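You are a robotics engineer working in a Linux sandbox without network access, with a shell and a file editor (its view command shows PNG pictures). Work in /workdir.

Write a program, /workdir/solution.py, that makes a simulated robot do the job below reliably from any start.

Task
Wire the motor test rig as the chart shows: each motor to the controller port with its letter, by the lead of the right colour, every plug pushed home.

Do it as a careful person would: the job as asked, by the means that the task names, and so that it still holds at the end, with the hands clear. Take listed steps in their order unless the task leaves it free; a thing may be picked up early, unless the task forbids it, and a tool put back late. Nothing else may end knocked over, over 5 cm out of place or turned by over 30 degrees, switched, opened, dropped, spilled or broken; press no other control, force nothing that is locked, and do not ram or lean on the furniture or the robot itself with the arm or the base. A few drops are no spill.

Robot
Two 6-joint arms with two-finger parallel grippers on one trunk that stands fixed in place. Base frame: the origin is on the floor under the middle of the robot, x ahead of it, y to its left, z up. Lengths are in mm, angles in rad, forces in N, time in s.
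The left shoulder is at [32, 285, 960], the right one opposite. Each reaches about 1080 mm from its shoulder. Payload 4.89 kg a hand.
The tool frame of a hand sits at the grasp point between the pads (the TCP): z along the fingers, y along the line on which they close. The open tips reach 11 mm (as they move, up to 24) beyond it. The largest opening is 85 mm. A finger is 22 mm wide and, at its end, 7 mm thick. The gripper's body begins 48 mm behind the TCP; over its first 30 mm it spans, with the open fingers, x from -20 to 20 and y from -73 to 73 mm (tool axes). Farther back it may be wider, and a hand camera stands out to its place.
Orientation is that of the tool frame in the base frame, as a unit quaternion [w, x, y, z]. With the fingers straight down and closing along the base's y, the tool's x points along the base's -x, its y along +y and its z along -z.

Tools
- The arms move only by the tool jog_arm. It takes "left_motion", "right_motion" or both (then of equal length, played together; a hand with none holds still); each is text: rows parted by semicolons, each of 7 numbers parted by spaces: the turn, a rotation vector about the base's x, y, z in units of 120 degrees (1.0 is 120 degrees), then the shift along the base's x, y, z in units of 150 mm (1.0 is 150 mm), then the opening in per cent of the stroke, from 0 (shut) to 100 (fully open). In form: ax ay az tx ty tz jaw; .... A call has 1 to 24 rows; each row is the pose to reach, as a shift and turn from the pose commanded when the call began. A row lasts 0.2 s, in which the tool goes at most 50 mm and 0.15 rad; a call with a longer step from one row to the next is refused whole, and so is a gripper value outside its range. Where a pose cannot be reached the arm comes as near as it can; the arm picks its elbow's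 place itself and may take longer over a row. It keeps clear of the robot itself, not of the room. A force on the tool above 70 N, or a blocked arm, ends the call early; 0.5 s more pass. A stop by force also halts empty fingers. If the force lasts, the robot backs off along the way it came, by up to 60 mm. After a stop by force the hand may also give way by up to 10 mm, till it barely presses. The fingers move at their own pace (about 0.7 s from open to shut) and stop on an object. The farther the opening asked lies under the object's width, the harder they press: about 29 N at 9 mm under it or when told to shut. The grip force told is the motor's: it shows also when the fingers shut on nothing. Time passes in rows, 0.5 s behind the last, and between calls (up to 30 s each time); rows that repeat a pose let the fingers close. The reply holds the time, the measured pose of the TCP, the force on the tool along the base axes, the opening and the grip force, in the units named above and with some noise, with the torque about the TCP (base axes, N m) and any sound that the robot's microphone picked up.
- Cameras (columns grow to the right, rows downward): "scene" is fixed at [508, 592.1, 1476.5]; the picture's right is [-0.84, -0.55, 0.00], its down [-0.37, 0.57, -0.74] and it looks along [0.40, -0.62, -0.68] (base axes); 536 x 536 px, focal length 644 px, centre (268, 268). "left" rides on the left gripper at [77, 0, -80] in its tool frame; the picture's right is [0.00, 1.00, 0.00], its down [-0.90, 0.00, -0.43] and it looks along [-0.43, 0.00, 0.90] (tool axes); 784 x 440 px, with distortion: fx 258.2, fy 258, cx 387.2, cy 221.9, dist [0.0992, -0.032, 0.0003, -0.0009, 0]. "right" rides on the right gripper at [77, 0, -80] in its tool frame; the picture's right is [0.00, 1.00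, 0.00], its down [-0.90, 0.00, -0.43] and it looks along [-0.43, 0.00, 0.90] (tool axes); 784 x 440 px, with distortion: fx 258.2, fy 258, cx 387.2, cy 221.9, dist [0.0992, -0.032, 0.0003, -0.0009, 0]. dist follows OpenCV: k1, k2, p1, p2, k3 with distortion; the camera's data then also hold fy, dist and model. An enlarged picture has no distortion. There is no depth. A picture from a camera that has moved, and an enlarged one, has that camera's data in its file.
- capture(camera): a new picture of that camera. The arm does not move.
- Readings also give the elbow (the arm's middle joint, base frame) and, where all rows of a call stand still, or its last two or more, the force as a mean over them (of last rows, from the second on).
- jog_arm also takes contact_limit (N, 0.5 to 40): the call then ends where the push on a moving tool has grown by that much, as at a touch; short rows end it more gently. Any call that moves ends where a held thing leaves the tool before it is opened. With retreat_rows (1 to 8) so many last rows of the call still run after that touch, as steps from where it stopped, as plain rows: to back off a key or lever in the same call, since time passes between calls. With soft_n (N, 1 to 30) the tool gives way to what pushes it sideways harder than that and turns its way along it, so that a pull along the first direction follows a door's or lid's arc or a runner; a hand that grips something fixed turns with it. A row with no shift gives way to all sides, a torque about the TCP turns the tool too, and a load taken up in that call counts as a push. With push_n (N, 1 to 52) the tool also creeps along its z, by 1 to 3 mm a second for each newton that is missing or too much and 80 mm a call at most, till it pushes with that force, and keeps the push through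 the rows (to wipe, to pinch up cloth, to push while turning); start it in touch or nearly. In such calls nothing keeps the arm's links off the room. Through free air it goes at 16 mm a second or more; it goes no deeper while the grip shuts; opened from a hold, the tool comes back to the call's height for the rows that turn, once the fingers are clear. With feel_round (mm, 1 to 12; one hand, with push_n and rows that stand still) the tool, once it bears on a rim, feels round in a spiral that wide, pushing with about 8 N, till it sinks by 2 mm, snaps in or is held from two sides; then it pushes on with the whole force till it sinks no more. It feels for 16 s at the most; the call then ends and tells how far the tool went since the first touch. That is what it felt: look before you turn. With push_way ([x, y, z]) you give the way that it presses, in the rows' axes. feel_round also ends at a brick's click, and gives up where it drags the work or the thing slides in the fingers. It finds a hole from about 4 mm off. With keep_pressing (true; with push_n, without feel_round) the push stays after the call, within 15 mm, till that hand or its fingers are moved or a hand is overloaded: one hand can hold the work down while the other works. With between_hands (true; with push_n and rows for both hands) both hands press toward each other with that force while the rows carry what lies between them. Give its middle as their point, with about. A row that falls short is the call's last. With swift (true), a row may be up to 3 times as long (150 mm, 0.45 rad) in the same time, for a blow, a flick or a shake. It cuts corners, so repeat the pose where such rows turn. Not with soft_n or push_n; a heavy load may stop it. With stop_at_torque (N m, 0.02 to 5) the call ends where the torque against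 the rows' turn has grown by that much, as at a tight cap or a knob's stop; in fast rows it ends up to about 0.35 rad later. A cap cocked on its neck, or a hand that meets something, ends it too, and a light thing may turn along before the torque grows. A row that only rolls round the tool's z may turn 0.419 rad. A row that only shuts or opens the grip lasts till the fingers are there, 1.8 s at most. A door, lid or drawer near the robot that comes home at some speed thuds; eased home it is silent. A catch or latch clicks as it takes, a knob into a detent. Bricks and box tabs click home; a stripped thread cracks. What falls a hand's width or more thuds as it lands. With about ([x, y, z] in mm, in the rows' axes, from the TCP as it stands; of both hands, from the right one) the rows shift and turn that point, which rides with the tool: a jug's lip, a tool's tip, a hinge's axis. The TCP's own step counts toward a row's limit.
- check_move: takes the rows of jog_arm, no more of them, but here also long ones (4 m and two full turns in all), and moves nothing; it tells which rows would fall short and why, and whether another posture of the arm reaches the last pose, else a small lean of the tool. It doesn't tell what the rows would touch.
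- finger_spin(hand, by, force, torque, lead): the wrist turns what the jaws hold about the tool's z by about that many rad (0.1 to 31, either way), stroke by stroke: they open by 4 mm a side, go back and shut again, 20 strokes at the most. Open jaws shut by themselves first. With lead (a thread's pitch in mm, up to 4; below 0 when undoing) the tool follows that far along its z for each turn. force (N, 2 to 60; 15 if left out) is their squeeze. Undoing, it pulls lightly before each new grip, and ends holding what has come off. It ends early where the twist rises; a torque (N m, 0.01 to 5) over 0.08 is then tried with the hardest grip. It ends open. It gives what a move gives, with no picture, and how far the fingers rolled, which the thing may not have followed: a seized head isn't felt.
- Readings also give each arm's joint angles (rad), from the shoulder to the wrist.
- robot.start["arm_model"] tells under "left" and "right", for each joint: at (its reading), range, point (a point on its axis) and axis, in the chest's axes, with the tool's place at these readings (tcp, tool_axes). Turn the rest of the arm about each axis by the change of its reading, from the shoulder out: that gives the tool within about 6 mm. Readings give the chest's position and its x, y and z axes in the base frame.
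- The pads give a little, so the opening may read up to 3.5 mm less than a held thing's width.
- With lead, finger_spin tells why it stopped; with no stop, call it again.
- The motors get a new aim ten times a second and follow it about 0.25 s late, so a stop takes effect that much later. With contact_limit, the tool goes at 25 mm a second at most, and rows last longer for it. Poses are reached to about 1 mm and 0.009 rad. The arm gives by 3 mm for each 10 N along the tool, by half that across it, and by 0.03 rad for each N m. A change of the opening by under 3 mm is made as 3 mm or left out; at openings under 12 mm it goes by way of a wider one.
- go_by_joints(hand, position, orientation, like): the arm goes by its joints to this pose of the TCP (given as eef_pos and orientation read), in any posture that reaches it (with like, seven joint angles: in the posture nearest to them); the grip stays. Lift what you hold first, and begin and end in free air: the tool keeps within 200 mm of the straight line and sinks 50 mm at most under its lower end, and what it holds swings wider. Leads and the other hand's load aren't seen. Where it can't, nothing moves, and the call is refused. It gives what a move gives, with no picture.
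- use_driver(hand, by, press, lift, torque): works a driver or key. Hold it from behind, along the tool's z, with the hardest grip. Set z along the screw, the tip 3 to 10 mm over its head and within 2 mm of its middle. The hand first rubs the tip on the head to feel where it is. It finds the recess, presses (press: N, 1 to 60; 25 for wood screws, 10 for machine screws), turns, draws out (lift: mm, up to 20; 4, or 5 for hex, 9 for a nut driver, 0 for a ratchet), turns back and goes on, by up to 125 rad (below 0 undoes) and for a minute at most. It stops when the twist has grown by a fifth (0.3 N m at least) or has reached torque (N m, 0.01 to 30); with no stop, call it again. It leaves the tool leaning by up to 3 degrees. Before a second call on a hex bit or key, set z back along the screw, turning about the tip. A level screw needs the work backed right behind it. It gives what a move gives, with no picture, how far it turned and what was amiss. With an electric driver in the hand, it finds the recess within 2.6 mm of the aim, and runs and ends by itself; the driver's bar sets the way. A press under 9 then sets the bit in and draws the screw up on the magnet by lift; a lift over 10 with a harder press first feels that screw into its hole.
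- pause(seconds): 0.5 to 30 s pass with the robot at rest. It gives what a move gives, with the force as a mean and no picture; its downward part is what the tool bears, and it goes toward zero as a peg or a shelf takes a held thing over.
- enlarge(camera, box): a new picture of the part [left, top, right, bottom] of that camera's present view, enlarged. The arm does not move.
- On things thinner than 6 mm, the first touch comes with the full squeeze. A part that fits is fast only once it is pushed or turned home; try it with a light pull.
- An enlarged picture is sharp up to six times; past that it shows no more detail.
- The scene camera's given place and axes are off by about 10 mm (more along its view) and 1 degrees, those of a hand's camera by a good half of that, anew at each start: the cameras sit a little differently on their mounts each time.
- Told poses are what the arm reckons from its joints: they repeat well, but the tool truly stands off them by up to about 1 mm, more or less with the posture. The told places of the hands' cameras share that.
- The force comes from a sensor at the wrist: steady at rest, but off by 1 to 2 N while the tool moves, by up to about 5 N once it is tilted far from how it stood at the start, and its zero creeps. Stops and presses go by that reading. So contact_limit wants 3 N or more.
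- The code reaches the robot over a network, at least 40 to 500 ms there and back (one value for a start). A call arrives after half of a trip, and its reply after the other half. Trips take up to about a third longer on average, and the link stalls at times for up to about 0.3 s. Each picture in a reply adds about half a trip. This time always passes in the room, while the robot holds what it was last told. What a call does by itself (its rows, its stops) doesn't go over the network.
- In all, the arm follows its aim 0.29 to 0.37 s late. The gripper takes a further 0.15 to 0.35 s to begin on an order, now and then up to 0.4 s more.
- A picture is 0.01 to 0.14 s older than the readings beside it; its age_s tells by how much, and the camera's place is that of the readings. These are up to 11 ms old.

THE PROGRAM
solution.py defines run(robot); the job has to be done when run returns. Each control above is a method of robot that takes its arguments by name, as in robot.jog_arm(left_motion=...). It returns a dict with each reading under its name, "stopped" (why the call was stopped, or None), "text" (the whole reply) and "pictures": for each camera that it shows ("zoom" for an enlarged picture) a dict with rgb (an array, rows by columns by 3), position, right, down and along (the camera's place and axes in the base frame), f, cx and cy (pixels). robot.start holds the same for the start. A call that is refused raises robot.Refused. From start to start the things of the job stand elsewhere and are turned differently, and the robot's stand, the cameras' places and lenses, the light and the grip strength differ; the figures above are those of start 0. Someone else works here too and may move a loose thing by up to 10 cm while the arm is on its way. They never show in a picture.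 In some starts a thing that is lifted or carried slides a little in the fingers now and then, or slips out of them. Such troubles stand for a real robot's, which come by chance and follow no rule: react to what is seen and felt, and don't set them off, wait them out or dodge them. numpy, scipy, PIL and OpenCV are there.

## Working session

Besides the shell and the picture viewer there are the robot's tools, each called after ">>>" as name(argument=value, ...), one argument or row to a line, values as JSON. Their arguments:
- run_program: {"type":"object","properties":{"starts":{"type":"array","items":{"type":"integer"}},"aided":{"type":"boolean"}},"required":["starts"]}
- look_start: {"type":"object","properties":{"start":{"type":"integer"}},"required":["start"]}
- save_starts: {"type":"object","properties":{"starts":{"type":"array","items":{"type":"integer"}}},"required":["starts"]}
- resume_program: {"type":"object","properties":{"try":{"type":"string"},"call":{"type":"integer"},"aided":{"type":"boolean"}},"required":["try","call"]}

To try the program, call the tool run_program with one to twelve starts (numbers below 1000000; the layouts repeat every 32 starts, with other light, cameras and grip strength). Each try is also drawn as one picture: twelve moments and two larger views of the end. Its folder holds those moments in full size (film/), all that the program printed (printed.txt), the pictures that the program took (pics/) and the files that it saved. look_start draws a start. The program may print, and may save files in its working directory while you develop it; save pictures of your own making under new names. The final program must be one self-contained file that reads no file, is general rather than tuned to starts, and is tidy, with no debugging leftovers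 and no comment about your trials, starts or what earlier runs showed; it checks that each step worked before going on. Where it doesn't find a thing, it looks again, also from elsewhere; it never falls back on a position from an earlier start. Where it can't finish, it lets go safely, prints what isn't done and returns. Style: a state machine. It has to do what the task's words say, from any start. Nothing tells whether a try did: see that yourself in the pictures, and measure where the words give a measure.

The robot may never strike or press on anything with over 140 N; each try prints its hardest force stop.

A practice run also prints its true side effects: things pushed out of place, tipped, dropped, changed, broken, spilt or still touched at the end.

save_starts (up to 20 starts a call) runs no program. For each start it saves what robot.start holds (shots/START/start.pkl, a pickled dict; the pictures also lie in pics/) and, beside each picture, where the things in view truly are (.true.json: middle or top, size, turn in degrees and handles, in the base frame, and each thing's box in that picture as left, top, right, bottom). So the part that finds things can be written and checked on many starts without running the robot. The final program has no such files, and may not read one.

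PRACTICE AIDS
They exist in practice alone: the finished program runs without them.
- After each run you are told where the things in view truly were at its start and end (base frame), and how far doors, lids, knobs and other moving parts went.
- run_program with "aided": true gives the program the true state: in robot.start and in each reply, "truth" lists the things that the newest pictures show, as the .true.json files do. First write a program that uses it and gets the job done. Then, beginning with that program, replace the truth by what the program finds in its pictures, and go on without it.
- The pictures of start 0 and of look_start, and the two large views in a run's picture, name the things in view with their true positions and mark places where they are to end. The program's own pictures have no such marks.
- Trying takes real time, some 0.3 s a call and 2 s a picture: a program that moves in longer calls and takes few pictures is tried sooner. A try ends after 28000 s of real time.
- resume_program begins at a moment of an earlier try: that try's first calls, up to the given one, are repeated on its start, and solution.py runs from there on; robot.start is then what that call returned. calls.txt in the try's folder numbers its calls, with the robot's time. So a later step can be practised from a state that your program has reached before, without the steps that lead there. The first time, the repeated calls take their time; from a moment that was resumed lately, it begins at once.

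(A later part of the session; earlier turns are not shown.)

```bash
cd /workdir && cat src/a_core.py src/main.py src/dev.py mk.py
```

```text
"""Wire the motor test rig as its chart shows.

The left hand reads the rig and the chart, and draws out any lead that the rig
stands on. Then, lead by lead: the right hand lifts the lead off the bench by its
cord, the left hand takes the plug that hangs from it, the right hand pinches
the nose of the other plug, the left hand pushes its plug into the motor, takes
the other one over and pushes it into the controller's port.
Lengths are in mm and angles in rad, in the robot's base frame.
"""
import collections
import functools
import itertools
import math

import cv2
import numpy as np
from scipy import ndimage
from scipy.optimize import least_squares, linear_sum_assignment
from scipy.spatial import cKDTree
from scipy.spatial.transform import Rotation

X, Y, Z = np.eye(3)
DEG = math.pi / 180
HANDS = ("left", "right")
OTHER = {"left": "right", "right": "left"}


class Setback(Exception):
    """A step did not work; the state machine decides what comes next."""


# ---------------------------------------------------------------- geometry

def unit(v):
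    v = np.asarray(v, float)
    return v / (np.linalg.norm(v) + 1e-12)


def norm(v):
    return float(np.linalg.norm(v))


def cross(a, b):
    return np.array([a[1] * b[2] - a[2] * b[1], a[2] * b[0] - a[0] * b[2], a[0] * b[1] - a[1] * b[0]])


def heading(angle):
    return np.array([math.cos(angle), math.sin(angle), 0.0])


def azimuth(v):
    return math.atan2(v[1], v[0])


def wrap(angle, period=2 * math.pi):
    return (angle + period / 2) % period - period / 2


def turn(rotvec):
    return cv2.Rodrigues(np.asarray(rotvec, float).reshape(3, 1))[0]


def turn_between(a, b):
    """Rotation vector that carries the axes a onto the axes b."""
    return Rotation.from_matrix(b @ a.T).as_rotvec()


def axes(z, x):
    """Right-handed axes with this z, and their x as near to the given one as can be."""
    z = unit(z)
    x = unit(x - z * (z @ x))
    return np.column_stack([x, cross(z, x), z])


def leaning(toward, lean):
    """Tool axes: fingers down, swung toward an azimuth by lean, the camera trailing."""
    return turn(Z * toward) @ turn(-Y * lean) @ np.diag([-1.0, 1.0, -1.0])


class Pose:
    def __init__(self, p, R):
        self.p, self.R = np.asarray(p, float), np.asarray(R, float)

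    def __matmul__(self, other):
        return Pose(self.p + self.R @ other.p, self.R @ other.R)

    def inverse(self):
        return Pose(-self.R.T @ self.p, self.R.T)

    def to_world(self, points):
        return np.asarray(points, float) @ self.R.T + self.p

    def to_local(self, points):
        return (np.asarray(points, float) - self.p) @ self.R

    def shifted(self, v):
        return Pose(self.p + v, self.R)

    def backed(self, distance):
        return self.shifted(-distance * self.R[:, 2])

    def turned(self, rotvec, about):
        Q = turn(rotvec)
        return Pose(about + Q @ (self.p - about), Q @ self.R)

    def toward(self, other, share):
        return Pose(self.p + share * (other.p - self.p), turn(share * turn_between(self.R, other.R)) @ self.R)


def crossing(start, way, half):
    """How far from their starts lines enter and leave a box round the origin."""
    half = np.asarray(half)
    first, second = (-half - start) / (way + 1e-9), (half - start) / (way + 1e-9)
    return np.minimum(first, second).max(-1), np.maximum(first, second).min(-1)


# ---------------------------------------------------------------- the arms

SHOULDER = np.array([60.0, -420.0, 960.0])  # of the right arm; the left one is its mirror image
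UPPER_ARM, FOREARM, ARM_OFFSET, WRIST, TOOL = 425.0, 392.0, 134.0, 100.0, 242.0
JOINT_LOW = np.array([-2.9, -1.6, 0.25, -1.05, 0.25, -2.98])
JOINT_HIGH = np.array([2.9, 1.9, 2.75, 4.65, 2.5, 2.98])
MIRROR = {"left": np.diag([1.0, -1.0, 1.0]), "right": np.eye(3)}
STROKE = 85.0
TIP = 23.7  # how far nearly shut fingers reach beyond the TCP
FINGER_BALLS = 20  # so many of hand_balls() belong to the fingers
CAMERA = Pose([77.0, 0.0, -80.0], axes([-0.43, 0, 0.90], Y))


def joints_for(hand, pose):
    """Joint angles for a tool pose in the arm's usual posture, or None if out of range."""
    M = MIRROR[hand]
    R = M @ pose.R @ M
    w = M @ pose.p - TOOL * R[:, 2] - SHOULDER
    if math.hypot(w[0], w[1]) <= ARM_OFFSET:
        return None
    pan = azimuth(w) - math.asin(ARM_OFFSET / math.hypot(w[0], w[1]))
    ahead, aside = heading(pan), heading(pan + math.pi / 2)
    u = unit(cross(R[:, 2], aside))
    x, z = (w - WRIST * u) @ ahead, (w - WRIST * u)[2]
    bend = (x * x + z * z - UPPER_ARM ** 2 - FOREARM ** 2) / (2 * UPPER_ARM * FOREARM)
    if abs(bend) > 1:
        return None
    elbow = math.acos(bend)
    lift = math.atan2(x, z) - math.atan2(FOREARM * math.sin(elbow), UPPER_ARM + FOREARM * bend)
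    pitch = wrap(lift + elbow - math.atan2(-u[2], u @ ahead) - 1.8) + 1.8
    q = np.array([pan, lift, elbow, pitch, math.acos(np.clip(R[:, 2] @ aside, -1, 1)),
                  math.atan2(u @ R[:, 1], -u @ R[:, 0])])
    return q if np.all(q > JOINT_LOW) and np.all(q < JOINT_HIGH) else None


def ease(hand, pose):
    """How far the joints stay from their limits at a tool pose; below zero if it is out of reach."""
    q = joints_for(hand, pose)
    return -1.0 if q is None else float(min((q - JOINT_LOW).min(), (JOINT_HIGH - q).min()))


def arm_at(hand, q):
    """The tool pose, and the elbow and the three wrist joints, at these joint angles."""
    ahead, aside = heading(q[0]), heading(q[0] + math.pi / 2)
    elbow = SHOULDER + 7 * aside + UPPER_ARM * (math.sin(q[1]) * ahead + math.cos(q[1]) * Z)
    first = elbow + FOREARM * (math.sin(q[1] + q[2]) * ahead + math.cos(q[1] + q[2]) * Z)
    second = first + (ARM_OFFSET - 7) * aside
    u = math.cos(q[1] + q[2] - q[3]) * ahead - math.sin(q[1] + q[2] - q[3]) * Z
    along = math.cos(q[4]) * aside + math.sin(q[4]) * cross(aside, u)
    third = second + WRIST * u
    M = MIRROR[hand]
    R = axes(along, -u) @ turn(Z * q[5])
    return Pose(M @ (third + TOOL * along), M @ R @ M), np.array([elbow, first, second, third]) @ M


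@functools.lru_cache(maxsize=64)
def hand_balls(gap):
    """Balls (x, y, z, radius; tool frame) that cover the gripper and its camera."""
    y, tip = gap / 2, TIP - 12.7 * (gap / STROKE) ** 2.5
    finger = [(x, y + 3.5, tip - d, 5) for x in (-6, 6) for d in (5, 13, 21)]
    finger += [(0, y + 10, tip - 30, 13), (0, y + 15, tip - 48, 17), (0, 0.75 * y + 24, -45, 21), (0, 42, -66, 25)]
    body = [(0, 0, -68, 27), (-40, 0, -96, 26), (82, 0, -92, 21), (55, 0, -108, 10)]
    body += [(0, 0, z, 42) for z in (-118, -160, -200)]
    return np.array(finger + [(x, -s, z, r) for x, s, z, r in finger] + body, float)


def placed(pose, balls):
    return np.column_stack([pose.to_world(balls[:, :3]), balls[:, 3]])


def arm_balls(hand, pose, gap, q=None):
    """Balls (x, y, z, radius; base frame) that cover hand, wrist and forearm, or None if out of reach."""
    q = joints_for(hand, pose) if q is None else q
    if q is None:
        return None
    elbow, first, second, third = arm_at(hand, q)[1]
    links = [first + s * (elbow - first) for s in (0, 0.2, 0.4, 0.6)]
    links += [(first + second) / 2, second, (second + third) / 2, third, third + 0.2 * (third - pose.p)]
    return np.vstack([placed(pose, hand_balls(gap)), np.column_stack([links, np.full(len(links), 55.0)])])


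def room_between(a, b):
    return float((np.linalg.norm(a[:, None, :3] - b[:, :3], axis=2) - a[:, 3:] - b[:, 3]).min())


def room_to_box(balls, frame, half):
    return float((np.linalg.norm(np.maximum(np.abs(frame.to_local(balls[:, :3])) - half, 0), axis=1)
                  - balls[:, 3]).min())


def route(hand, start, goal, q_start):
    """The way between two tool poses as a function of 0..1: straight if the joints allow it."""
    q_goal = joints_for(hand, goal)
    if q_goal is None:
        raise Setback(f"a pose is out of the {hand} arm's reach")
    steps = [q_start] + [joints_for(hand, start.toward(goal, s)) for s in np.linspace(0, 1, 17)[1:]]
    short = norm(goal.p - start.p) < 40 and norm(turn_between(start.R, goal.R)) < 0.2
    if short or all(q is not None for q in steps) and np.abs(np.diff(steps, axis=0)).max() < 0.5:
        return lambda s: start.toward(goal, s)

    def by_joints(s):
        pose = arm_at(hand, q_start + s * (q_goal - q_start))[0]
        straight = Pose(start.p + s * (goal.p - start.p), pose.R)
        return straight if on_line else pose

    swept = [Pose(start.p + s * (goal.p - start.p), arm_at(hand, q_start + s * (q_goal - q_start))[0].R)
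             for s in np.linspace(0, 1, 25)[1:]]
    steps = [q_start] + [joints_for(hand, pose) for pose in swept]
    on_line = all(q is not None for q in steps) and np.abs(np.diff(steps, axis=0)).max() < 0.5
    return by_joints


# ---------------------------------------------------------------- pictures

RING = np.array([heading(a) for a in np.arange(12) * math.pi / 6])
WHITE = 200.0  # pictures are balanced so that lit white plastic reads this


class View:
    """An undistorted picture, with the pose of the camera that took it."""

    def __init__(self, picture, offset, mount, white):
        self.rgb = (picture["rgb"] * (WHITE / white)).astype(np.float32)
        self.told = Pose(picture["position"] - offset, axes(picture["along"], np.asarray(picture["right"])))
        self.f = float(picture["f"])
        self.centre = np.array([picture["cx"], picture["cy"]]) - 0.5
        self.pose = self.told @ mount
        self.clear = np.ones(self.rgb.shape[:2], np.float32)

    def project(self, points):
        v = self.pose.to_local(points)
        return v[..., :2] / np.maximum(v[..., 2:], 1.0) * self.f + self.centre

    def rays(self, pixels):
        flat = (np.asarray(pixels, float) - self.centre) / self.f
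        return np.concatenate([flat, np.ones(flat.shape[:-1] + (1,))], -1) @ self.pose.R.T

    def on_level(self, pixels, z):
        rays = self.rays(pixels)
        return self.pose.p + rays * (z - self.pose.p[2]) / np.minimum(rays[..., 2:], -1e-3)

    def hide(self, balls):
        """Rule out the parts of the picture that these balls cover."""
        for *centre, radius in balls:
            v = self.pose.to_local(centre)
            if v[2] > radius + 5:
                rim = centre + (radius + 2.5) * RING @ axes(centre - self.pose.p, self.pose.R[:, 0]).T
                cv2.fillConvexPoly(self.clear, np.clip(self.project(rim), -9999, 9999).astype(np.int32), 0)

    def shows(self, points):
        uv = self.project(points)
        return np.all((uv >= 1) & (uv <= np.array(self.clear.shape[::-1]) - 2), -1) & (sample(self.clear, uv) > 0.5)

    def scale(self, point):
        """Pixels per mm at a point."""
        return self.f / max(self.pose.to_local(point)[2], 1.0)

    def sample(self, points, image=None):
        return sample(self.rgb if image is None else image, self.project(points))


def sample(image, pixels):
    """Bilinear look-up at any array of pixel positions."""
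    flat = np.asarray(pixels, np.float32).reshape(-1, 2)
    padded = np.pad(flat, ((0, 512 - len(flat) % 512), (0, 0))).reshape(-1, 512, 2)
    out = cv2.remap(image, padded, None, cv2.INTER_LINEAR, borderMode=cv2.BORDER_REPLICATE)
    return out.reshape((-1,) + image.shape[2:])[:len(flat)].reshape(np.shape(pixels)[:-1] + image.shape[2:])


def sheet(centre, right, down, width, height, step):
    """A grid of points on a flat rectangle, as rows by columns."""
    u, v = np.meshgrid(np.arange(-width / 2, width / 2, step), np.arange(-height / 2, height / 2, step))
    return centre + u[..., None] * right + v[..., None] * down


def blur(image, sigma):
    return cv2.GaussianBlur(image, (0, 0), sigma)


def disc(radius):
    size = 2 * max(1, int(round(radius))) + 1
    return cv2.getStructuringElement(cv2.MORPH_ELLIPSE, (size, size))


# ---------------------------------------------------------------- the robot

class Hands:
    """Moves the arms to absolute poses and takes pictures with the hand cameras."""

    def __init__(self, robot):
        self.robot = robot
        self.reply = robot.start
        self.lens = {h: robot.start["pictures"][h] for h in HANDS}
        self.mount = {h: Pose(np.zeros(3), np.eye(3)) for h in HANDS}
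        self.white = {h: np.full(3, WHITE) for h in HANDS}
        self.offsets = {h: [self.lens[h]["position"] - (self.measured(h) @ CAMERA).p] for h in HANDS}
        self.aim = {h: self.measured(h) for h in HANDS}
        self.opening = {h: min(STROKE, self.gap(h)) for h in HANDS}

    def measured(self, hand):
        w, x, y, z = self.reply[hand + "_orientation"]
        return Pose(self.reply[hand + "_eef_pos"], Rotation.from_quat([x, y, z, w]).as_matrix())

    def gap(self, hand):
        return self.reply[hand + "_finger_gap"]

    def holds(self, hand):
        return self.opening[hand] == 0 and self.gap(hand) > 0.2

    def heard(self, sound):
        return any(sound in line for line in self.reply["text"].splitlines() if line.startswith("heard"))

    def force(self, hand):
        return np.array(self.reply[hand + "_ft_force"])

    def joints(self, hand):
        return np.array(self.reply[hand + "_joint angles"])[[0, 1, 3, 4, 5, 6]]

    def play(self, paths, **options):
        """One jog_arm call through lists of poses. Returns why it stopped early, or None."""
        for hand, path in paths.items():
            aim = self.aim[hand]
            rows = [[*turn_between(aim.R, pose.R) / (120 * DEG), *(pose.p - aim.p) / 150,
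                     100 * self.opening[hand] / STROKE] for pose in path]
            options[hand + "_motion"] = "; ".join(" ".join(f"{v:.5f}" for v in row) for row in rows)
        try:
            self.reply = self.robot.jog_arm(**options)
        except self.robot.Refused as refusal:
            raise Setback(f"a move was refused: {refusal}")
        for hand, path in paths.items():
            crept = self.reply["stopped"] or "push_n" in options
            self.aim[hand] = self.measured(hand) if crept else path[-1]
        return self.reply["stopped"]

    def go(self, left=None, right=None, speed=220.0, rest=0):
        """Glide one or both hands to their goals; a way that is blocked is a setback."""
        goals = {h: g for h, g in zip(HANDS, (left, right)) if g is not None}
        ways = {h: route(h, self.aim[h], g, self.joints(h)) for h, g in goals.items()}
        shares = np.linspace(0, 1, 25)
        cost = np.zeros(24)
        for way in ways.values():
            poses = [way(s) for s in shares]
            cost = np.maximum(cost, [max(norm(b.p - a.p) / (0.2 * speed), norm(turn_between(a.R, b.R)) / 0.13)
                                     for a, b in zip(poses, poses[1:])])
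        total = np.r_[0, np.cumsum(cost + 1e-6)]
        ramp = [0.5] if total[-1] > 1.5 else []
        pace = np.cumsum(ramp + [1.0] * max(1, math.ceil(total[-1] - len(ramp))) + ramp)
        rows = list(np.interp(pace / pace[-1] * total[-1], total, shares)) + [1.0] * rest
        for part in np.array_split(rows, math.ceil(len(rows) / 24)):
            stopped = self.play({h: [way(s) for s in part] for h, way in ways.items()})
            if stopped:
                raise Setback(f"a move ended early: {stopped}")
        for hand, goal in goals.items():
            self.check_arrival(hand, goal, 6)

    def check_arrival(self, hand, goal, tolerance):
        off = norm(self.measured(hand).p - goal.p)
        if off > 2.5:
            self.take_bearings(hand)
        if off > tolerance:
            raise Setback(f"the {hand} arm did not get where it should")

    def take_bearings(self, hand):
        """An arm that bears no load stands where it was told to."""
        if norm(self.force(hand)) < 8:
            self.aim[hand] = self.measured(hand)

    def move(self, hand, goal, **options):
        self.go(**{hand: goal}, **options)

    def feel(self, hand, goal, limit=4.0):
        """Creep straight toward a goal. Returns whether something was touched on the way."""
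        start = self.aim[hand]
        rows = min(24, max(1, math.ceil(norm(goal.p - start.p) / 5)))
        if self.play({hand: [start.toward(goal, (i + 1) / rows) for i in range(rows)]}, contact_limit=limit):
            return True
        self.check_arrival(hand, goal, 12)
        return False

    def settle(self, hand, goal):
        """Go to a pose close by and take out what the arm is off by."""
        self.move(hand, goal, speed=60.0, rest=2)
        now = self.measured(hand)
        if norm(now.p - goal.p) > 0.35:
            self.move(hand, self.aim[hand].shifted(goal.p - now.p), rest=2)

    def jaws(self, hand, opening):
        self.opening[hand] = opening
        self.play({hand: [self.aim[hand]] * 3})
        return self.gap(hand)

    def wait(self, seconds):
        self.reply = self.robot.pause(seconds=seconds)
        for hand in HANDS:
            self.take_bearings(hand)

    def camera(self, hand):
        return self.measured(hand) @ CAMERA @ self.mount[hand]

    def look(self, hand, target, width):
        """An enlarged picture round a point, about width mm wide there."""
        lens = self.lens[hand]
        rows, columns = lens["rgb"].shape[:2]
        v = self.camera(hand).to_local(target)
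        flat = v[:2] / max(v[2], 1.0)
        r2 = min(flat @ flat, 2.0)
        middle = flat * (1 + lens["dist"][0] * r2 + lens["dist"][1] * r2 * r2) * lens["f"] + [lens["cx"], lens["cy"]]
        half = np.clip(width / 2 * lens["f"] / max(v[2], 1.0), columns / 12, columns / 2) * np.array([1, rows / columns])
        middle = np.clip(middle, half, np.array([columns, rows]) - half)
        box = [int(round(c)) for c in (*(middle - half), *(middle + half))]
        picture = self.robot.enlarge(camera=hand, box=box)["pictures"]["zoom"]
        # The told places of camera and tool differ by a steady bit; pictures are put in the tool's reckoning.
        self.offsets[hand].append(picture["position"] - (self.measured(hand) @ CAMERA).p)
        view = View(picture, np.median(self.offsets[hand], axis=0), self.mount[hand], self.white[hand])
        view.hide(placed(self.measured(hand), hand_balls(self.gap(hand))[:FINGER_BALLS]))
        return view


def viewpoint(target, toward, lean, distance, above=0.0):
    """A tool pose whose camera sees the target at this distance, that much above its picture's middle."""
    R = leaning(toward, lean)
    sight = R @ CAMERA.R @ turn(X * above) @ Z
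    return Pose(target - distance * sight - R @ CAMERA.p, R)

PEEK += ['plug_port', 'draw_out']
def run(robot):
    import traceback
    job, state = begin(robot)
    n = 0
    while state is not None:
        try:
            state = steps(job, state)
        except Setback as e:
            tb = [f.name for f in traceback.extract_tb(e.__traceback__)][2:]
            print('SETBACK', job.colour, tb, e); say('SETBACK', CALLS[0], job.colour, '>'.join(tb[:3]), e)
            peek(job, 'fail'); n += 1
            state = job.recover if n < 6 else None
    say('filled', len(job.filled), 'todo', job.todo, 'real', round(time.time() - _T0))


def desc(p): return f"p={p.p} tilt={math.acos(np.clip(-p.R[2,2],-1,1))/DEG:.1f} nose={p.R[:,2]} wide_az={azimuth(p.R[:,0])/DEG:.1f}"
# ---- hooks
import pickle, time, os
_T0 = time.time()
_N = [0]
TAG = ['']
np.set_printoptions(precision=2, suppress=True, linewidth=200)
say = print
def print(*a, file=None):
    with open('log.txt', 'a') as f: say(*a, file=file or f)
_look = Hands.look
def _save(name, obj):
    pickle.dump(obj, open(name, 'wb'))
def _dlook(self, hand, target, width):
    v = _look(self, hand, target, width)
    _N[0] += 1
    v.n = _N[0]
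    import sys
    tag = sys._getframe(1).f_code.co_name
    rec = dict(n=v.n, tag=tag, note=TAG[0], hand=hand, jpg=cv2.imencode('.png', np.clip(v.rgb * self.white[hand] / WHITE + .5, 0, 255).astype(np.uint8)[:, :, ::-1])[1], white=self.white[hand], f=v.f, centre=v.centre, told=(v.told.p, v.told.R), pose=(v.pose.p, v.pose.R),
               tools={h: (self.measured(h).p, self.measured(h).R, self.gap(h)) for h in HANDS}, target=np.array(target), clock=self.reply['clock'])
    _save('v%03d.pkl' % v.n, rec)
    return v
Hands.look = _dlook
_play = Hands.play
def _dplay(self, paths, **o):
    import sys
    r = _play(self, paths, **o)
    with open('moves.txt', 'a') as f:
        fr = sys._getframe(1); names = []
        while fr and len(names) < 4: names.append(fr.f_code.co_name); fr = fr.f_back
        for h in paths:
            print('#%d' % CALLS[0], '%.1f' % self.reply['clock'], 'rt%.0f' % (time.time() - _T0), '<'.join(names), h, len(paths[h]), paths[h][-1].p.round(1), self.measured(h).p, 'F', self.force(h), 'gap', self.gap(h), o or '', r or '',
              [l for l in self.reply['text'].split('\n') if not l.startswith(('left', 'right', 'chest', 'clock'))] or '', file=f)
    return r
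Hands.play = _dplay

CALLS = [0]
RESUME = None
KEEP_BENCH = [False]
class _Counted:
    def __init__(self, robot): self._r = robot; self.start = robot.start; self.Refused = robot.Refused
    def __getattr__(self, name):
        f = getattr(self._r, name)
        def g(**k):
            r = f(**k)
            CALLS[0] += 1
            return r
        return g
class _P(pickle.Pickler):
    def persistent_id(self, o):
        if isinstance(o, _Counted): return 'robot'
        if isinstance(o, type) and globals().get(o.__name__) is o: return 'C' + o.__name__
class _U(pickle.Unpickler):
    def persistent_load(self, k): return _ROBOT[0] if k == 'robot' else globals()[k[1:]]
_ROBOT = [None]
def _checkpoint(job, name):
    import copy, io, zlib
    j = copy.copy(job); h = j.hands = copy.copy(job.hands); j.lead = None; j.bench = job.bench if name not in ('choose_lead', 'find_rig') and KEEP_BENCH[0] else None
    h.reply = {k: v for k, v in h.reply.items() if k not in ('pictures', 'truth')}
    h.lens = {k: dict(v, rgb=np.zeros(v['rgb'].shape[:2] + (0,))) for k, v in h.lens.items()}
    j.room = copy.copy(j.room); j.room.hands = h
    b = io.BytesIO(); _P(b, 1).dump((j, name, CALLS[0], _N[0]))
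    open('state_%03d_%s.bin' % (CALLS[0], name), 'wb').write(zlib.compress(b.getvalue()))
def begin(robot):
    import io, zlib
    robot = _ROBOT[0] = _Counted(robot)
    if RESUME is None:
        job = Job(robot); return job, job.find_rig
    job, name, CALLS[0], _N[0] = min((_U(io.BytesIO(zlib.decompress(r))).load() for r in RESUME), key=lambda s: sum(norm(np.subtract(robot.start[h + '_eef_pos'], s[0].hands.reply[h + '_eef_pos'])) for h in HANDS) + abs(robot.start['clock'] - s[0].hands.reply['clock']))
    print('resumed', name, np.array(robot.start.get('left_eef_pos', [0, 0, 0])) - job.hands.reply['left_eef_pos'], np.array(robot.start.get('right_eef_pos', [0, 0, 0])) - job.hands.reply['right_eef_pos'])
    return job, getattr(job, name)
def truth_of(job, cam='left'):
    t = job.hands.robot.capture(camera=cam).get('truth') or []
    return [(x['centre'], x.get('yaw'), x.get('tilt')) for x in (t['things'] if isinstance(t, dict) else t) if x['name'] == job.colour + ' plug']
PEEK = []
def peek(job, name, width=620):
    robot = job.hands.robot
    s = job.__dict__.get('scene')
    if s is None:
        s = robot.capture(camera='scene')['pictures']['scene']; s = job.scene = {k: v for k, v in s.items() if k != 'rgb'}
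    d = job.rig.to_world([10, -90, 170]) - s['position']
    v = np.array([d @ s['right'], d @ s['down'], d @ s['along']])
    c = v[:2] / v[2] * s['f'] + [s['cx'], s['cy']]; h = min(width / 2 * s['f'] / v[2], 267)
    c = np.clip(c, h, 536 - h)
    p = robot.enlarge(camera='scene', box=[int(x) for x in (*(c - h), *(c + h))])['pictures']['zoom']
    cv2.imwrite('peek_%03d_%s.jpg' % (CALLS[0], name), p['rgb'][:, :, ::-1])
def steps(job, state, until=None):
    while state is not None and state.__name__ != until:
        TAG[0] = job.colour
        _checkpoint(job, state.__name__)
        print('--', state.__name__, job.colour, 'call', CALLS[0], 'pic', _N[0] + 1, 't', job.hands.reply['clock'])
        name = state.__name__
        state = state()
        if name in PEEK: peek(job, name)
    if state is not None: _checkpoint(job, state.__name__)
    return state
def resync(job, robot):
    h = job.hands; h.reply = robot.start
    for k in HANDS: h.aim[k] = h.measured(k)
def said(job): return [l[:90] for l in job.hands.reply["text"].split("\n") if not l.startswith(("left", "right", "chest", "clock"))]

TRU = [False]
def tru(job, tag, plug=None):
    if not TRU[0]: return
    t = job.hands.robot.capture(camera='scene').get('truth') or []
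    t = [x for x in (t['things'] if isinstance(t, dict) else t) if x['name'] == job.colour + ' plug']
    if plug is not None and t:
        x = min(t, key=lambda x: norm(x['centre'] - plug.p))
        say(' ', tag, 'off', plug.to_local(x['centre']) - [0, 0, -5.5], x['centre'], x.get('yaw'), x.get('tilt'))
    elif t:
        x = min(t, key=lambda x: x['centre'][2]); say(' ', tag, x['centre'], x.get('yaw'), x.get('tilt'))
def things(job, *names):
    t = job.hands.robot.capture(camera='scene').get('truth') or []
    return [x for x in (t['things'] if isinstance(t, dict) else t) if x['name'] in names]
def rig_state(job, tag, hand='left'):
    r = job.rig; F = job.hands.force(hand) @ r.R
    t = things(job, 'motor test rig', 'red plug')
    say(tag, 'hand', r.to_local(job.hands.measured(hand).p).round(), 'F', F.round(1), *[(r.to_local(x['centre']).round(), x.get('yaw')) if 'rig' in x['name'] else r.to_local(x['centre']).round() for x in t])
#!/usr/bin/env python3
"""mk.py main.py [state.bin ...]"""
import sys,glob,py_compile
t=''.join(open(f).read() for f in sorted(glob.glob('/workdir/src/[a-h]_*.py')))
if len(sys.argv)==1: t=''.join(l for l in t.splitlines(True) if not l.rstrip().endswith('#dbg'))
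if len(sys.argv)>1:
    t+=open('/workdir/src/dev.py').read()
    if len(sys.argv)>2: t+='RESUME = %r\n'%[open(glob.glob(a)[0],'rb').read() for a in sys.argv[2:]]
    t+=open(sys.argv[1]).read()
open('/workdir/solution.py','w').write(t);py_compile.compile('/workdir/solution.py',doraise=True)
```

```bash
cd /workdir && sed -n 296,402p src/h_job.py; cat src/e_room.py src/d_leads.py
```

```text
    def unhook(self):
        """If another lead's loop hangs on the lifted plug, lower the plug and walk it out between that lead's legs."""
        hands, room, hooked = self.hands, self.room, self.find_hooked()
        if not len(hooked):
            return self.take_first
        room.travel("left", room.home("left"))
        if self.again("unhook") % 4 == 0:
            raise Setback(f"another lead hangs on the {self.colour} one")
        to_feet = -unit([*np.cov(hooked.T)[2, :2], 0])
        print("hooked", len(hooked), np.cov(hooked.T)[2, :2] / hooked[:, 2].var(), hooked[:, 2].max() - self.rig.p[2])  #dbg
        top = hands.aim["right"].p
        for far, drop in ((0, 75), (120, 75)):
            goals = [(-share, Pose(top + share * far * to_feet - drop * Z, crosswise(lean * DEG)))
                     for share in (1, 0.75, 0.5, 0) for lean in (20, 30, 40)]
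            hands.move("right", first_of(goals, lambda pose: ease("right", pose) > 0.08
                                         and room.clearance("right", pose) > 30), speed=100.0, rest=3)
            peek(self, "unhook", 450)  #dbg
        return self.lift_lead

    # ------------------------------------------------------------ from hand to hand

    def sight_plug(self, hand, expected, viewpoints, distance, reach, fingers=()):
        """Find a plug that the other hand holds up, from two viewpoints (azimuth, lean) or more."""
        middle = expected.to_world(PLUG_MIDDLE)
        cord = cord_above(middle, self.hands.aim[OTHER[hand]].p[2] - middle[2])
        sightings = []
        for n, (toward, lean) in enumerate(np.radians(viewpoints)):
            wide = n > 2
            view = self.room.look_from(hand, middle, toward, lean, distance + 60 * wide,
                                       460 if wide else 110 + 3.5 * reach, 8 * DEG, cord)
            sightings.append(Sighting(view, self.colour, middle, fingers))
            for other in sightings[-2::-1][:2]:
                fit, merit = find_plug([other, sightings[-1]], expected, reach if n < 2 else 100)
                print("plug fit", merit, fit and (fit.agreement, fit.slips.ravel()))  #dbg
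                if merit > 1.1:
                    print("plug", desc(fit.plug.shifted(-expected.p)))  #dbg
                    return fit, [other, sightings[-1]]
        raise Setback(f"could not find the {self.colour} plug")

    def free_grip(self, hand, plug, grips, gap, other, least=0.0):
        """The plug's frame, as it is or flipped, and the first of the grips on it that the arm can take; or None."""
        for grip, frame in itertools.product(grips, (plug, plug @ FLIP)):
            if all(ease(hand, pose) > 0.05 and self.room.clearance(hand, pose, gap, other) > least
                   for pose in (frame @ grip, (frame @ grip).backed(50))):
                return frame, grip
        return None

    def grasp_plug(self, hand, fit, sightings, grip, width, gap):
        """Come up to a plug with the fingers that far apart, look once more, and close them on it."""
        hands, plug = self.hands, fit.plug
        hands.opening[hand] = gap
        cord = np.array([[*plug.to_world([0, 0, -d]), 8] for d in (0, 15, 35, 55)])
        self.room.travel(hand, (plug @ grip).backed(50), cord, rest=2)
        close = Sighting(hands.look(hand, plug.to_world(PLUG_MIDDLE), 60), self.colour, plug.p, sightings[0].fingers)
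        plug, _, agreement = polish(sightings + [close], fit, (2.0, 1.2, 0.7, 0.5))
        print("close fit", agreement, plug.p - fit.plug.p, turn_between(fit.plug.R, plug.R) / DEG)  #dbg
        if agreement[-1] < 0.3:
            raise Setback(f"the {self.colour} plug is not where it was seen")
        tru(self, "near", plug)  #dbg
        hands.settle(hand, plug @ grip)
        tru(self, "round", plug)  #dbg
        if not width - 3.5 < hands.jaws(hand, 0.0) < width + 1.2:
            print("gap", hands.gap(hand))  #dbg
            self.release(hand, gap)
            raise Setback(f"the fingers did not close squarely on the {self.colour} plug")
        print("gap", hands.gap(hand))  #dbg
        held = squared(hands.measured(hand).inverse() @ plug, Y)
        self.held[hand] = held.shifted(-held.to_world(PLUG_MIDDLE)[1] * Y)
        tru(self, "shut", hands.measured(hand) @ self.held[hand])  #dbg

    def release(self, hand, gap):
        """Open a hand and draw it back."""
        hands = self.hands
        hands.jaws(hand, gap)
        self.held.pop(hand, None)
        hands.move(hand, first_of([(-far, hands.aim[hand].backed(far)) for far in (70, 50, 30)],
                                  lambda pose: ease(hand, pose) > 0), speed=100.0)

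    def take_hanging(self, hand, expected, viewpoints, distance, reach, grips):
        """Take a hanging plug by its narrow faces; the other hand swings it round if it faces the wrong way."""
        hands, room, holder, gap = self.hands, self.room, OTHER[hand], PLUG_WIDE + 20
        hands.opening[hand] = 60.0
        for _ in range(3):
            tru(self, "before draw")  #dbg
            # A plug at rest may hang askew; drawn up a little, it falls into line under its cord.
            for _ in range(2):
                hands.move(holder, hands.aim[holder].shifted(DRAW * Z / 2), speed=20.0, rest=2)
                tru(self, "drawn")  #dbg
            fit, sightings = self.sight_plug(hand, expected.shifted(DRAW * Z), viewpoints, distance, reach)
            found = self.free_grip(hand, fit.plug, grips, gap, room.other_arm(hand))
            if found:
                return self.grasp_plug(hand, fit._replace(plug=found[0]), sightings, found[1], PLUG_WIDE, gap)

            def swung(pose, spin, shift):
                return pose.turned(Z * spin * DEG, fit.plug.p).shifted(shift)

            def allowed(swing):
                top = swung(hands.aim[holder], *swing)
                return ease(holder, top) > 0.08 and room.clearance(holder, top) > 30 and all(
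                    self.free_grip(hand, swung(fit.plug, swing[0] + stray, swing[1]), grips, gap,
                                   arm_balls(holder, top, hands.gap(holder)), 5.0) for stray in (0, -12, 12))

            shifts = [np.array(v) for v in itertools.product((0, -50), (0, -50), (0, 50))]
            swing = first_of([(abs(spin) + 0.3 * norm(v), (spin, v)) for spin in range(-105, 106, 15) for v in shifts],
                             allowed)
            print("swing", swing)  #dbg
            room.travel(hand, room.home(hand))


# ---------------------------------------------------------------- keeping clear

class Room:
    """What the arms must keep clear of: the bench, the rig, the chart and each other."""

    def __init__(self, hands):
        self.hands, self.rig, self.chart = hands, None, None

    def boxes(self):
        rig = self.rig
        out = [(rig @ Pose(middle, np.eye(3)), half) for middle, half in RIG_BOXES]
        out.append((Pose([rig.p[0] + 360, 0, rig.p[2] - 25], np.eye(3)), (500, 1500, 25)))
        if self.chart is None:
            out.append((Pose(rig.p + [350, -80, 170], np.eye(3)), (150, 260, 170)))
        else:
            out.append((self.chart @ CHART_SHEET[0], CHART_SHEET[1]))
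            out.append((Pose(np.r_[self.chart.p[:2] + [60, 0], rig.p[2] + 40], np.eye(3)), (110, 212, 40)))
        return out

    def clearance(self, hand, pose, gap=None, other=None, first=0):
        """Least distance of an arm (from its first ball on) to the room and to the other arm's balls."""
        balls = arm_balls(hand, pose, self.hands.opening[hand] if gap is None else gap)
        if balls is None:
            return -100.0
        room = min(room_to_box(balls[first:], frame, half) for frame, half in self.boxes())
        return room if other is None else min(room, room_between(balls, other))

    def other_arm(self, hand):
        other = OTHER[hand]
        return arm_balls(other, self.hands.aim[other], self.hands.opening[other], self.hands.joints(other))

    def way_clearance(self, hand, stops, extra):
        other, least = np.vstack([self.other_arm(hand), extra]), np.inf
        q = self.hands.joints(hand)
        for start, goal in zip(stops, stops[1:]):
            if joints_for(hand, goal) is None:
                return -100.0
            way = route(hand, start, goal, q)
            q = joints_for(hand, goal)
            least = min([least] + [self.clearance(hand, way(s), other=other) for s in np.linspace(0, 1, 11)[1:]])
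        return least

    def travel(self, hand, goal, avoid=np.zeros((0, 4)), **options):
        """Move one hand to a goal, by a detour if the straight way comes too near to something."""
        start = self.hands.aim[hand]
        other = np.vstack([self.other_arm(hand), avoid])
        wanted = min(25.0, self.clearance(hand, goal, other=other) - 3,
                     max(self.clearance(hand, start, other=other) - 3, 2.0))
        middle = start.toward(goal, 0.5)
        outward = Y if hand == "left" else -Y
        detours = [[], [goal.backed(70)], [start.backed(70)], [start.backed(70), goal.backed(70)]]
        detours += [[middle.shifted(v)] for v in (100 * Z, -120 * X, 100 * Z - 120 * X, 150 * outward - 80 * X)]
        detours += [[start.shifted(v), goal.shifted(v)] for v in (100 * Z - 60 * X, -150 * X)]
        detours += [[start.backed(70), self.home(hand), goal.backed(70)], [self.home(hand)]]
        best, most = None, 0.0
        for detour in detours:
            clear = self.way_clearance(hand, [start] + detour + [goal], avoid)
            if clear > most:
                best, most = detour, clear
            if best is not None and most >= wanted:
                break
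        if best is None:
            raise Setback(f"the {hand} arm has no free way")
        for stop in best:
            self.hands.move(hand, stop, speed=options.get("speed", 220.0))
        self.hands.move(hand, goal, **options)

    def pair_clearance(self, left, right):
        """Least distance of both arms to the room and to each other at these two poses."""
        if min(ease("left", left), ease("right", right)) < 0.03:
            return -100.0
        balls = arm_balls("right", right, self.hands.opening["right"])
        return min(self.clearance("left", left, other=balls), self.clearance("right", right))

    def together(self, left, right, **options):
        """Move both hands at once, over a raised middle if the straight ways come too near to something."""
        hands = self.hands
        start = (hands.aim["left"], hands.aim["right"])
        wanted = min(15.0, self.pair_clearance(left, right) - 3, max(self.pair_clearance(*start) - 3, 2.0))
        middle = [a.toward(b, 0.5) for a, b in zip(start, (left, right))]
        best, most = None, 0.0
        for shifts in ([], [(-60 * X, -60 * X)], [(50 * Z - 50 * X,) * 2], [(-40 * X, -40 * X - 50 * Y)], [(-130 * X,) * 2]):
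            stops = [start] + [[p.shifted(v) for p, v in zip(middle, pair)] for pair in shifts] + [(left, right)]
            clear = min(self.pair_clearance(a[0].toward(b[0], s), a[1].toward(b[1], s))
                        for a, b in zip(stops, stops[1:]) for s in np.linspace(0, 1, 9)[1:])
            if clear > most:
                best, most = stops[1:], clear
            if best is not None and most >= wanted:
                break
        if best is None:
            raise Setback("the two arms have no free way")
        for stop in best:
            hands.go(*stop, **options)

    def home(self, hand):
        if hand == "left":
            return Pose([self.rig.p[0] - 200, 400, self.rig.p[2] + 290], leaning(0, 20 * DEG))
        return Pose([self.rig.p[0] - 200, -300, self.rig.p[2] + 290], leaning(0.2, 20 * DEG))

    def look_from(self, hand, target, toward, lean, distance, width, above=12 * DEG, avoid=np.zeros((0, 4))):
        """A picture of a target from the free viewpoint that is most like the one asked for."""
        other = np.vstack([self.other_arm(hand), avoid])
        changes = itertools.product((0, 8, -8, 16, -16, 24, 34), (0, 12, -12, 25, -25, 40, -40), (0, 30, 70, 130))
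        for tilt, swing, back in sorted(changes, key=lambda c: abs(c[0]) + abs(c[1]) + 0.3 * c[2]):
            pose = viewpoint(target, toward + swing * DEG, lean + tilt * DEG, distance + back, above)
            if ease(hand, pose) > 0.06 and self.clearance(hand, pose, other=other) > 25:
                self.travel(hand, pose, avoid, rest=2)
                return self.hands.look(hand, target, width)
        raise Setback(f"the {hand} camera has no free viewpoint")


# ---------------------------------------------------------------- leads on the bench

def hue_gap(rgb, colour):
    """Angle between each pixel's colour and a given one."""
    length = np.linalg.norm(rgb, axis=-1) + 1e-3
    return np.arccos(np.clip(rgb @ unit(colour).astype(np.float32) / length, -1, 1))


def ground(level, scale):
    """The median of a 0..1 image over some 50 mm round each pixel."""
    shrink = min(1.0, 0.5 / scale)
    small = cv2.resize(np.clip(level, 0, 1) * 255, None, fx=shrink, fy=shrink, interpolation=cv2.INTER_AREA)
    small = cv2.medianBlur(small.astype(np.uint8), max(3, int(50 * scale * shrink) | 1))
    return cv2.resize(small.astype(np.float32) / 255, level.shape[::-1])


def lead_map(rgb, colour, scale):
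    """How much each pixel looks like a slim thing of this colour (0..1), at scale pixels per mm."""
    rgb = blur(rgb, max(0.6, 0.4 * scale))
    gap = hue_gap(rgb, COLOURS[colour])
    if colour == "white":
        level = rgb.min(2) / (1.3 * WHITE) / (1 + (gap / (7 * DEG)) ** 2)
        return np.clip(np.log((level + 0.02) / np.maximum(ground(level, scale) + 0.02, 0.18)) / 0.7, 0, 1)
    level = np.clip(rgb.max(2) / (0.1 * WHITE) - 0.6, 0, 1) / (1 + (gap / (11 * DEG)) ** 4)
    return np.clip(level - ground(level, scale), 0, 1)


FAR = 170  # no point of a cord is farther from a plug


def spread(seeds, mask):
    """Distance in pixels from the seeds, measured inside the mask."""
    distance = np.where(seeds, 0, FAR).astype(np.float32)
    reached = seeds.astype(np.uint8)
    for step in range(1, FAR):
        grown = cv2.dilate(reached, disc(1) if step % 3 else None) & mask
        distance[(grown > 0) & (reached == 0)] = step
        reached |= grown
    return distance


# Points along a cord; there, its azimuth toward the nearer plug, its straightness and its length to that plug;
# whether part of the lead is under the rig; how much it looks like a whole lead.
Lead = collections.namedtuple("Lead", "spots courses straight from_plug pinned score")


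class BenchMap:
    """The bench from straight above, one pixel a mm, made from one picture."""

    def __init__(self, view, centre, rig, chart):
        self.points = sheet(np.r_[centre[:2], rig.p[2] + 2], -Y, -X, 720, 520, 1.0)
        rgb, self.seen = view.sample(self.points), view.shows(self.points)
        outline = self.cells(view.on_level(view.project(rig.to_world(RIG_CORNERS)), rig.p[2]))
        self.rig = cv2.fillConvexPoly(np.zeros(self.seen.shape, np.uint8), cv2.convexHull(outline.astype(np.int32)), 1)
        paper = chart @ CHART_SHEET[0]
        eye = paper.to_local(view.pose.p)
        enter, leave = crossing(eye, paper.to_local(self.points) - eye, np.add(CHART_SHEET[1], 3))
        self.seen &= (self.rig == 0) & ((enter > leave) | (leave < 0))
        plain = self.seen & (hue_gap(rgb, COLOURS["white"]) < 12 * DEG)
        if plain.sum() < 2000:
            raise Setback("the picture does not show the bench")
        bench = np.median(rgb[plain], axis=0)
        rgb[~self.seen] = bench
        self.maps = {c: lead_map(rgb, c, 1.0) for c in COLOURS}
        self.masks = {c: (m > 0.5).astype(np.uint8) for c, m in self.maps.items()}
        self.clutter = np.maximum.reduce([cv2.dilate(m, disc(1)) for m in self.masks.values()]).astype(np.float32)
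        rgb = blur(rgb, 2.0)
        floor = (rgb @ [1.0, -1.25, 0] > 0) & self.seen
        beyond = floor.sum(1) > np.maximum(0.55 * self.seen.sum(1), 40)
        self.edge = self.points[beyond, 0, 0].max(initial=0.0)
        self.bare = self.seen & (hue_gap(rgb, bench) < 8 * DEG) & (rgb.max(2) > 0.4 * bench.max()) & (self.clutter == 0)

    def cells(self, points):
        """Column and row of points on the bench."""
        return (self.points[0, 0, :2] - np.asarray(points)[..., :2])[..., ::-1]

    def lead(self, colour):
        """The lead of a colour, or None if nothing in view looks like it."""
        own = cv2.morphologyEx(self.masks[colour], cv2.MORPH_CLOSE, disc(1))
        others = np.maximum.reduce([m for c, m in self.masks.items() if c != colour])
        joined = own | cv2.dilate(others, disc(2)) & cv2.morphologyEx(cv2.dilate(own, disc(2)), cv2.MORPH_CLOSE, disc(9))
        thickness = cv2.distanceTransform(own, cv2.DIST_L2, 5)
        plugs = cv2.morphologyEx(own, cv2.MORPH_OPEN, disc(5))
        level = blur(self.maps[colour], 1.5)
        gy, gx = np.gradient(level)
        xx, yy, xy = blur(gx * gx, 4), blur(gy * gy, 4), blur(gx * gy, 4)
        across = 0.5 * np.arctan2(2 * xy, xx - yy)
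        straight = np.hypot(xx - yy, 2 * xy) / (xx + yy + 1e-6)
        cell = np.stack(np.meshgrid(np.arange(own.shape[1]), np.arange(own.shape[0])), -1)
        step = np.stack([np.cos(across), np.sin(across)], -1)
        cord = ((level >= sample(level, cell + step)) & (level >= sample(level, cell - step)) & (straight > 0.5)
                & (thickness > 0.9) & (cv2.dilate(plugs, disc(3)) == 0))
        labels, count = ndimage.label(joined | cv2.dilate(self.rig, disc(3)), np.ones((3, 3)))
        length, bulk = (np.bincount(labels[m > 0], minlength=count + 1) for m in (cord, plugs))
        score = np.minimum(length, 280) - 0.3 * np.abs(bulk - 600) - 1000 * (bulk < 120)
        score[0] = -np.inf
        best = score.argmax()
        pinned = bool(np.any(labels[self.rig > 0] == best)) and score[best] < 235
        if score[best] < -30 or length[best] < (25 if pinned else 70):
            return None
        whole = (labels == best) & joined
        rows, columns = np.nonzero(whole)
        cut = np.s_[rows.min():rows.max() + 1, columns.min():columns.max() + 1]
        from_plug = np.zeros(own.shape)
        from_plug[cut] = spread(plugs[cut] & whole[cut], whole[cut])
        cord &= (whole > 0) & (from_plug < FAR)
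        spots, distance = self.points[cord], from_plug[cord]
        courses = -across[cord]
        apart = spots[None] - spots[:, None]
        ahead = apart[..., 0] * np.cos(courses)[:, None] + apart[..., 1] * np.sin(courses)[:, None]
        rising = np.sum(ahead * (distance - distance[:, None]) * (np.linalg.norm(apart, axis=2) < 8), axis=1) > 0
        return Lead(spots, wrap(courses + math.pi * rising), straight[cord], distance, pinned, score[best])

    def unfit(self, colour, later):
        """How bad each pixel is as a place for the lead of a colour; it may lie on leads that are taken later."""
        own, beneath = (cv2.dilate(np.maximum.reduce([self.masks[c] for c in colours]), disc(7)) > 0
                        for colours in ([colour], [colour, *later]))
        taken = cv2.dilate(np.where(self.bare | own, 0, np.where(beneath, 0.25, 1)).astype(np.float32), disc(5))
        return taken + np.float32(4) * ((cv2.dilate(self.rig, disc(20)) > 0) | (self.points[..., 0] < self.edge + 20))

    def crowding(self, spot, course):
        """How much of the fingers' way round a spot on a cord is taken by leads (0..1)."""
        across = heading(course + math.pi / 2)
        cells = self.cells([sheet(spot + side * 11.5 * across, across, heading(course), 12, 28, 2.0) for side in (-1, 1)])
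        return float(np.mean(sample(self.clutter, cells)))

    def crossed(self, colour, spot, course, length):
        """Whether another lead crosses the cord between a spot and its plug."""
        cells = self.cells(spot + np.arange(0, length + 15, 2.0)[:, None] * heading(course))
        return any(np.sum(sample(mask, cells)) > 1 for c, mask in self.masks.items() if c not in (colour, "white"))


def hooked_lead(views, colour, others, points, level):
    """Those of the points that lie on another lead which hangs on the lead of this colour; the bench is at level."""
    scales = [view.scale(points.mean(0)) for view in views]
    maps = {c: [cv2.dilate(lead_map(view.rgb, c, scale), disc(2 * scale)) for view, scale in zip(views, scales)]
            for c in (colour, *others)}

    def aloft(tints):
        found = points
        for view, tint in zip(views, tints):
            found = found[view.shows(found) & (view.sample(found, tint) > 0.5)]
        for (view, _), (other, tint) in itertools.permutations(zip(views, tints)):
            below = view.on_level(view.project(found), level)
            found = found[~other.shows(below) | (other.sample(below, cv2.dilate(tint, disc(2))) < 0.3)]
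        return found

    own, hooked = aloft(maps[colour]), points[:0]
    for c in others if len(own) else ():
        found = aloft([tint * (1 - mine) for tint, mine in zip(maps[c], maps[colour])])
        apart = cKDTree(own).query(found)[0]
        if len(found): print("  aloft", c, len(own), len(found), np.sum(apart < 25), np.sum(apart < 60))  #dbg
        if np.sum(apart < 25) > 12 and len(found) > max(70, len(hooked)):
            hooked = found
    return hooked
```

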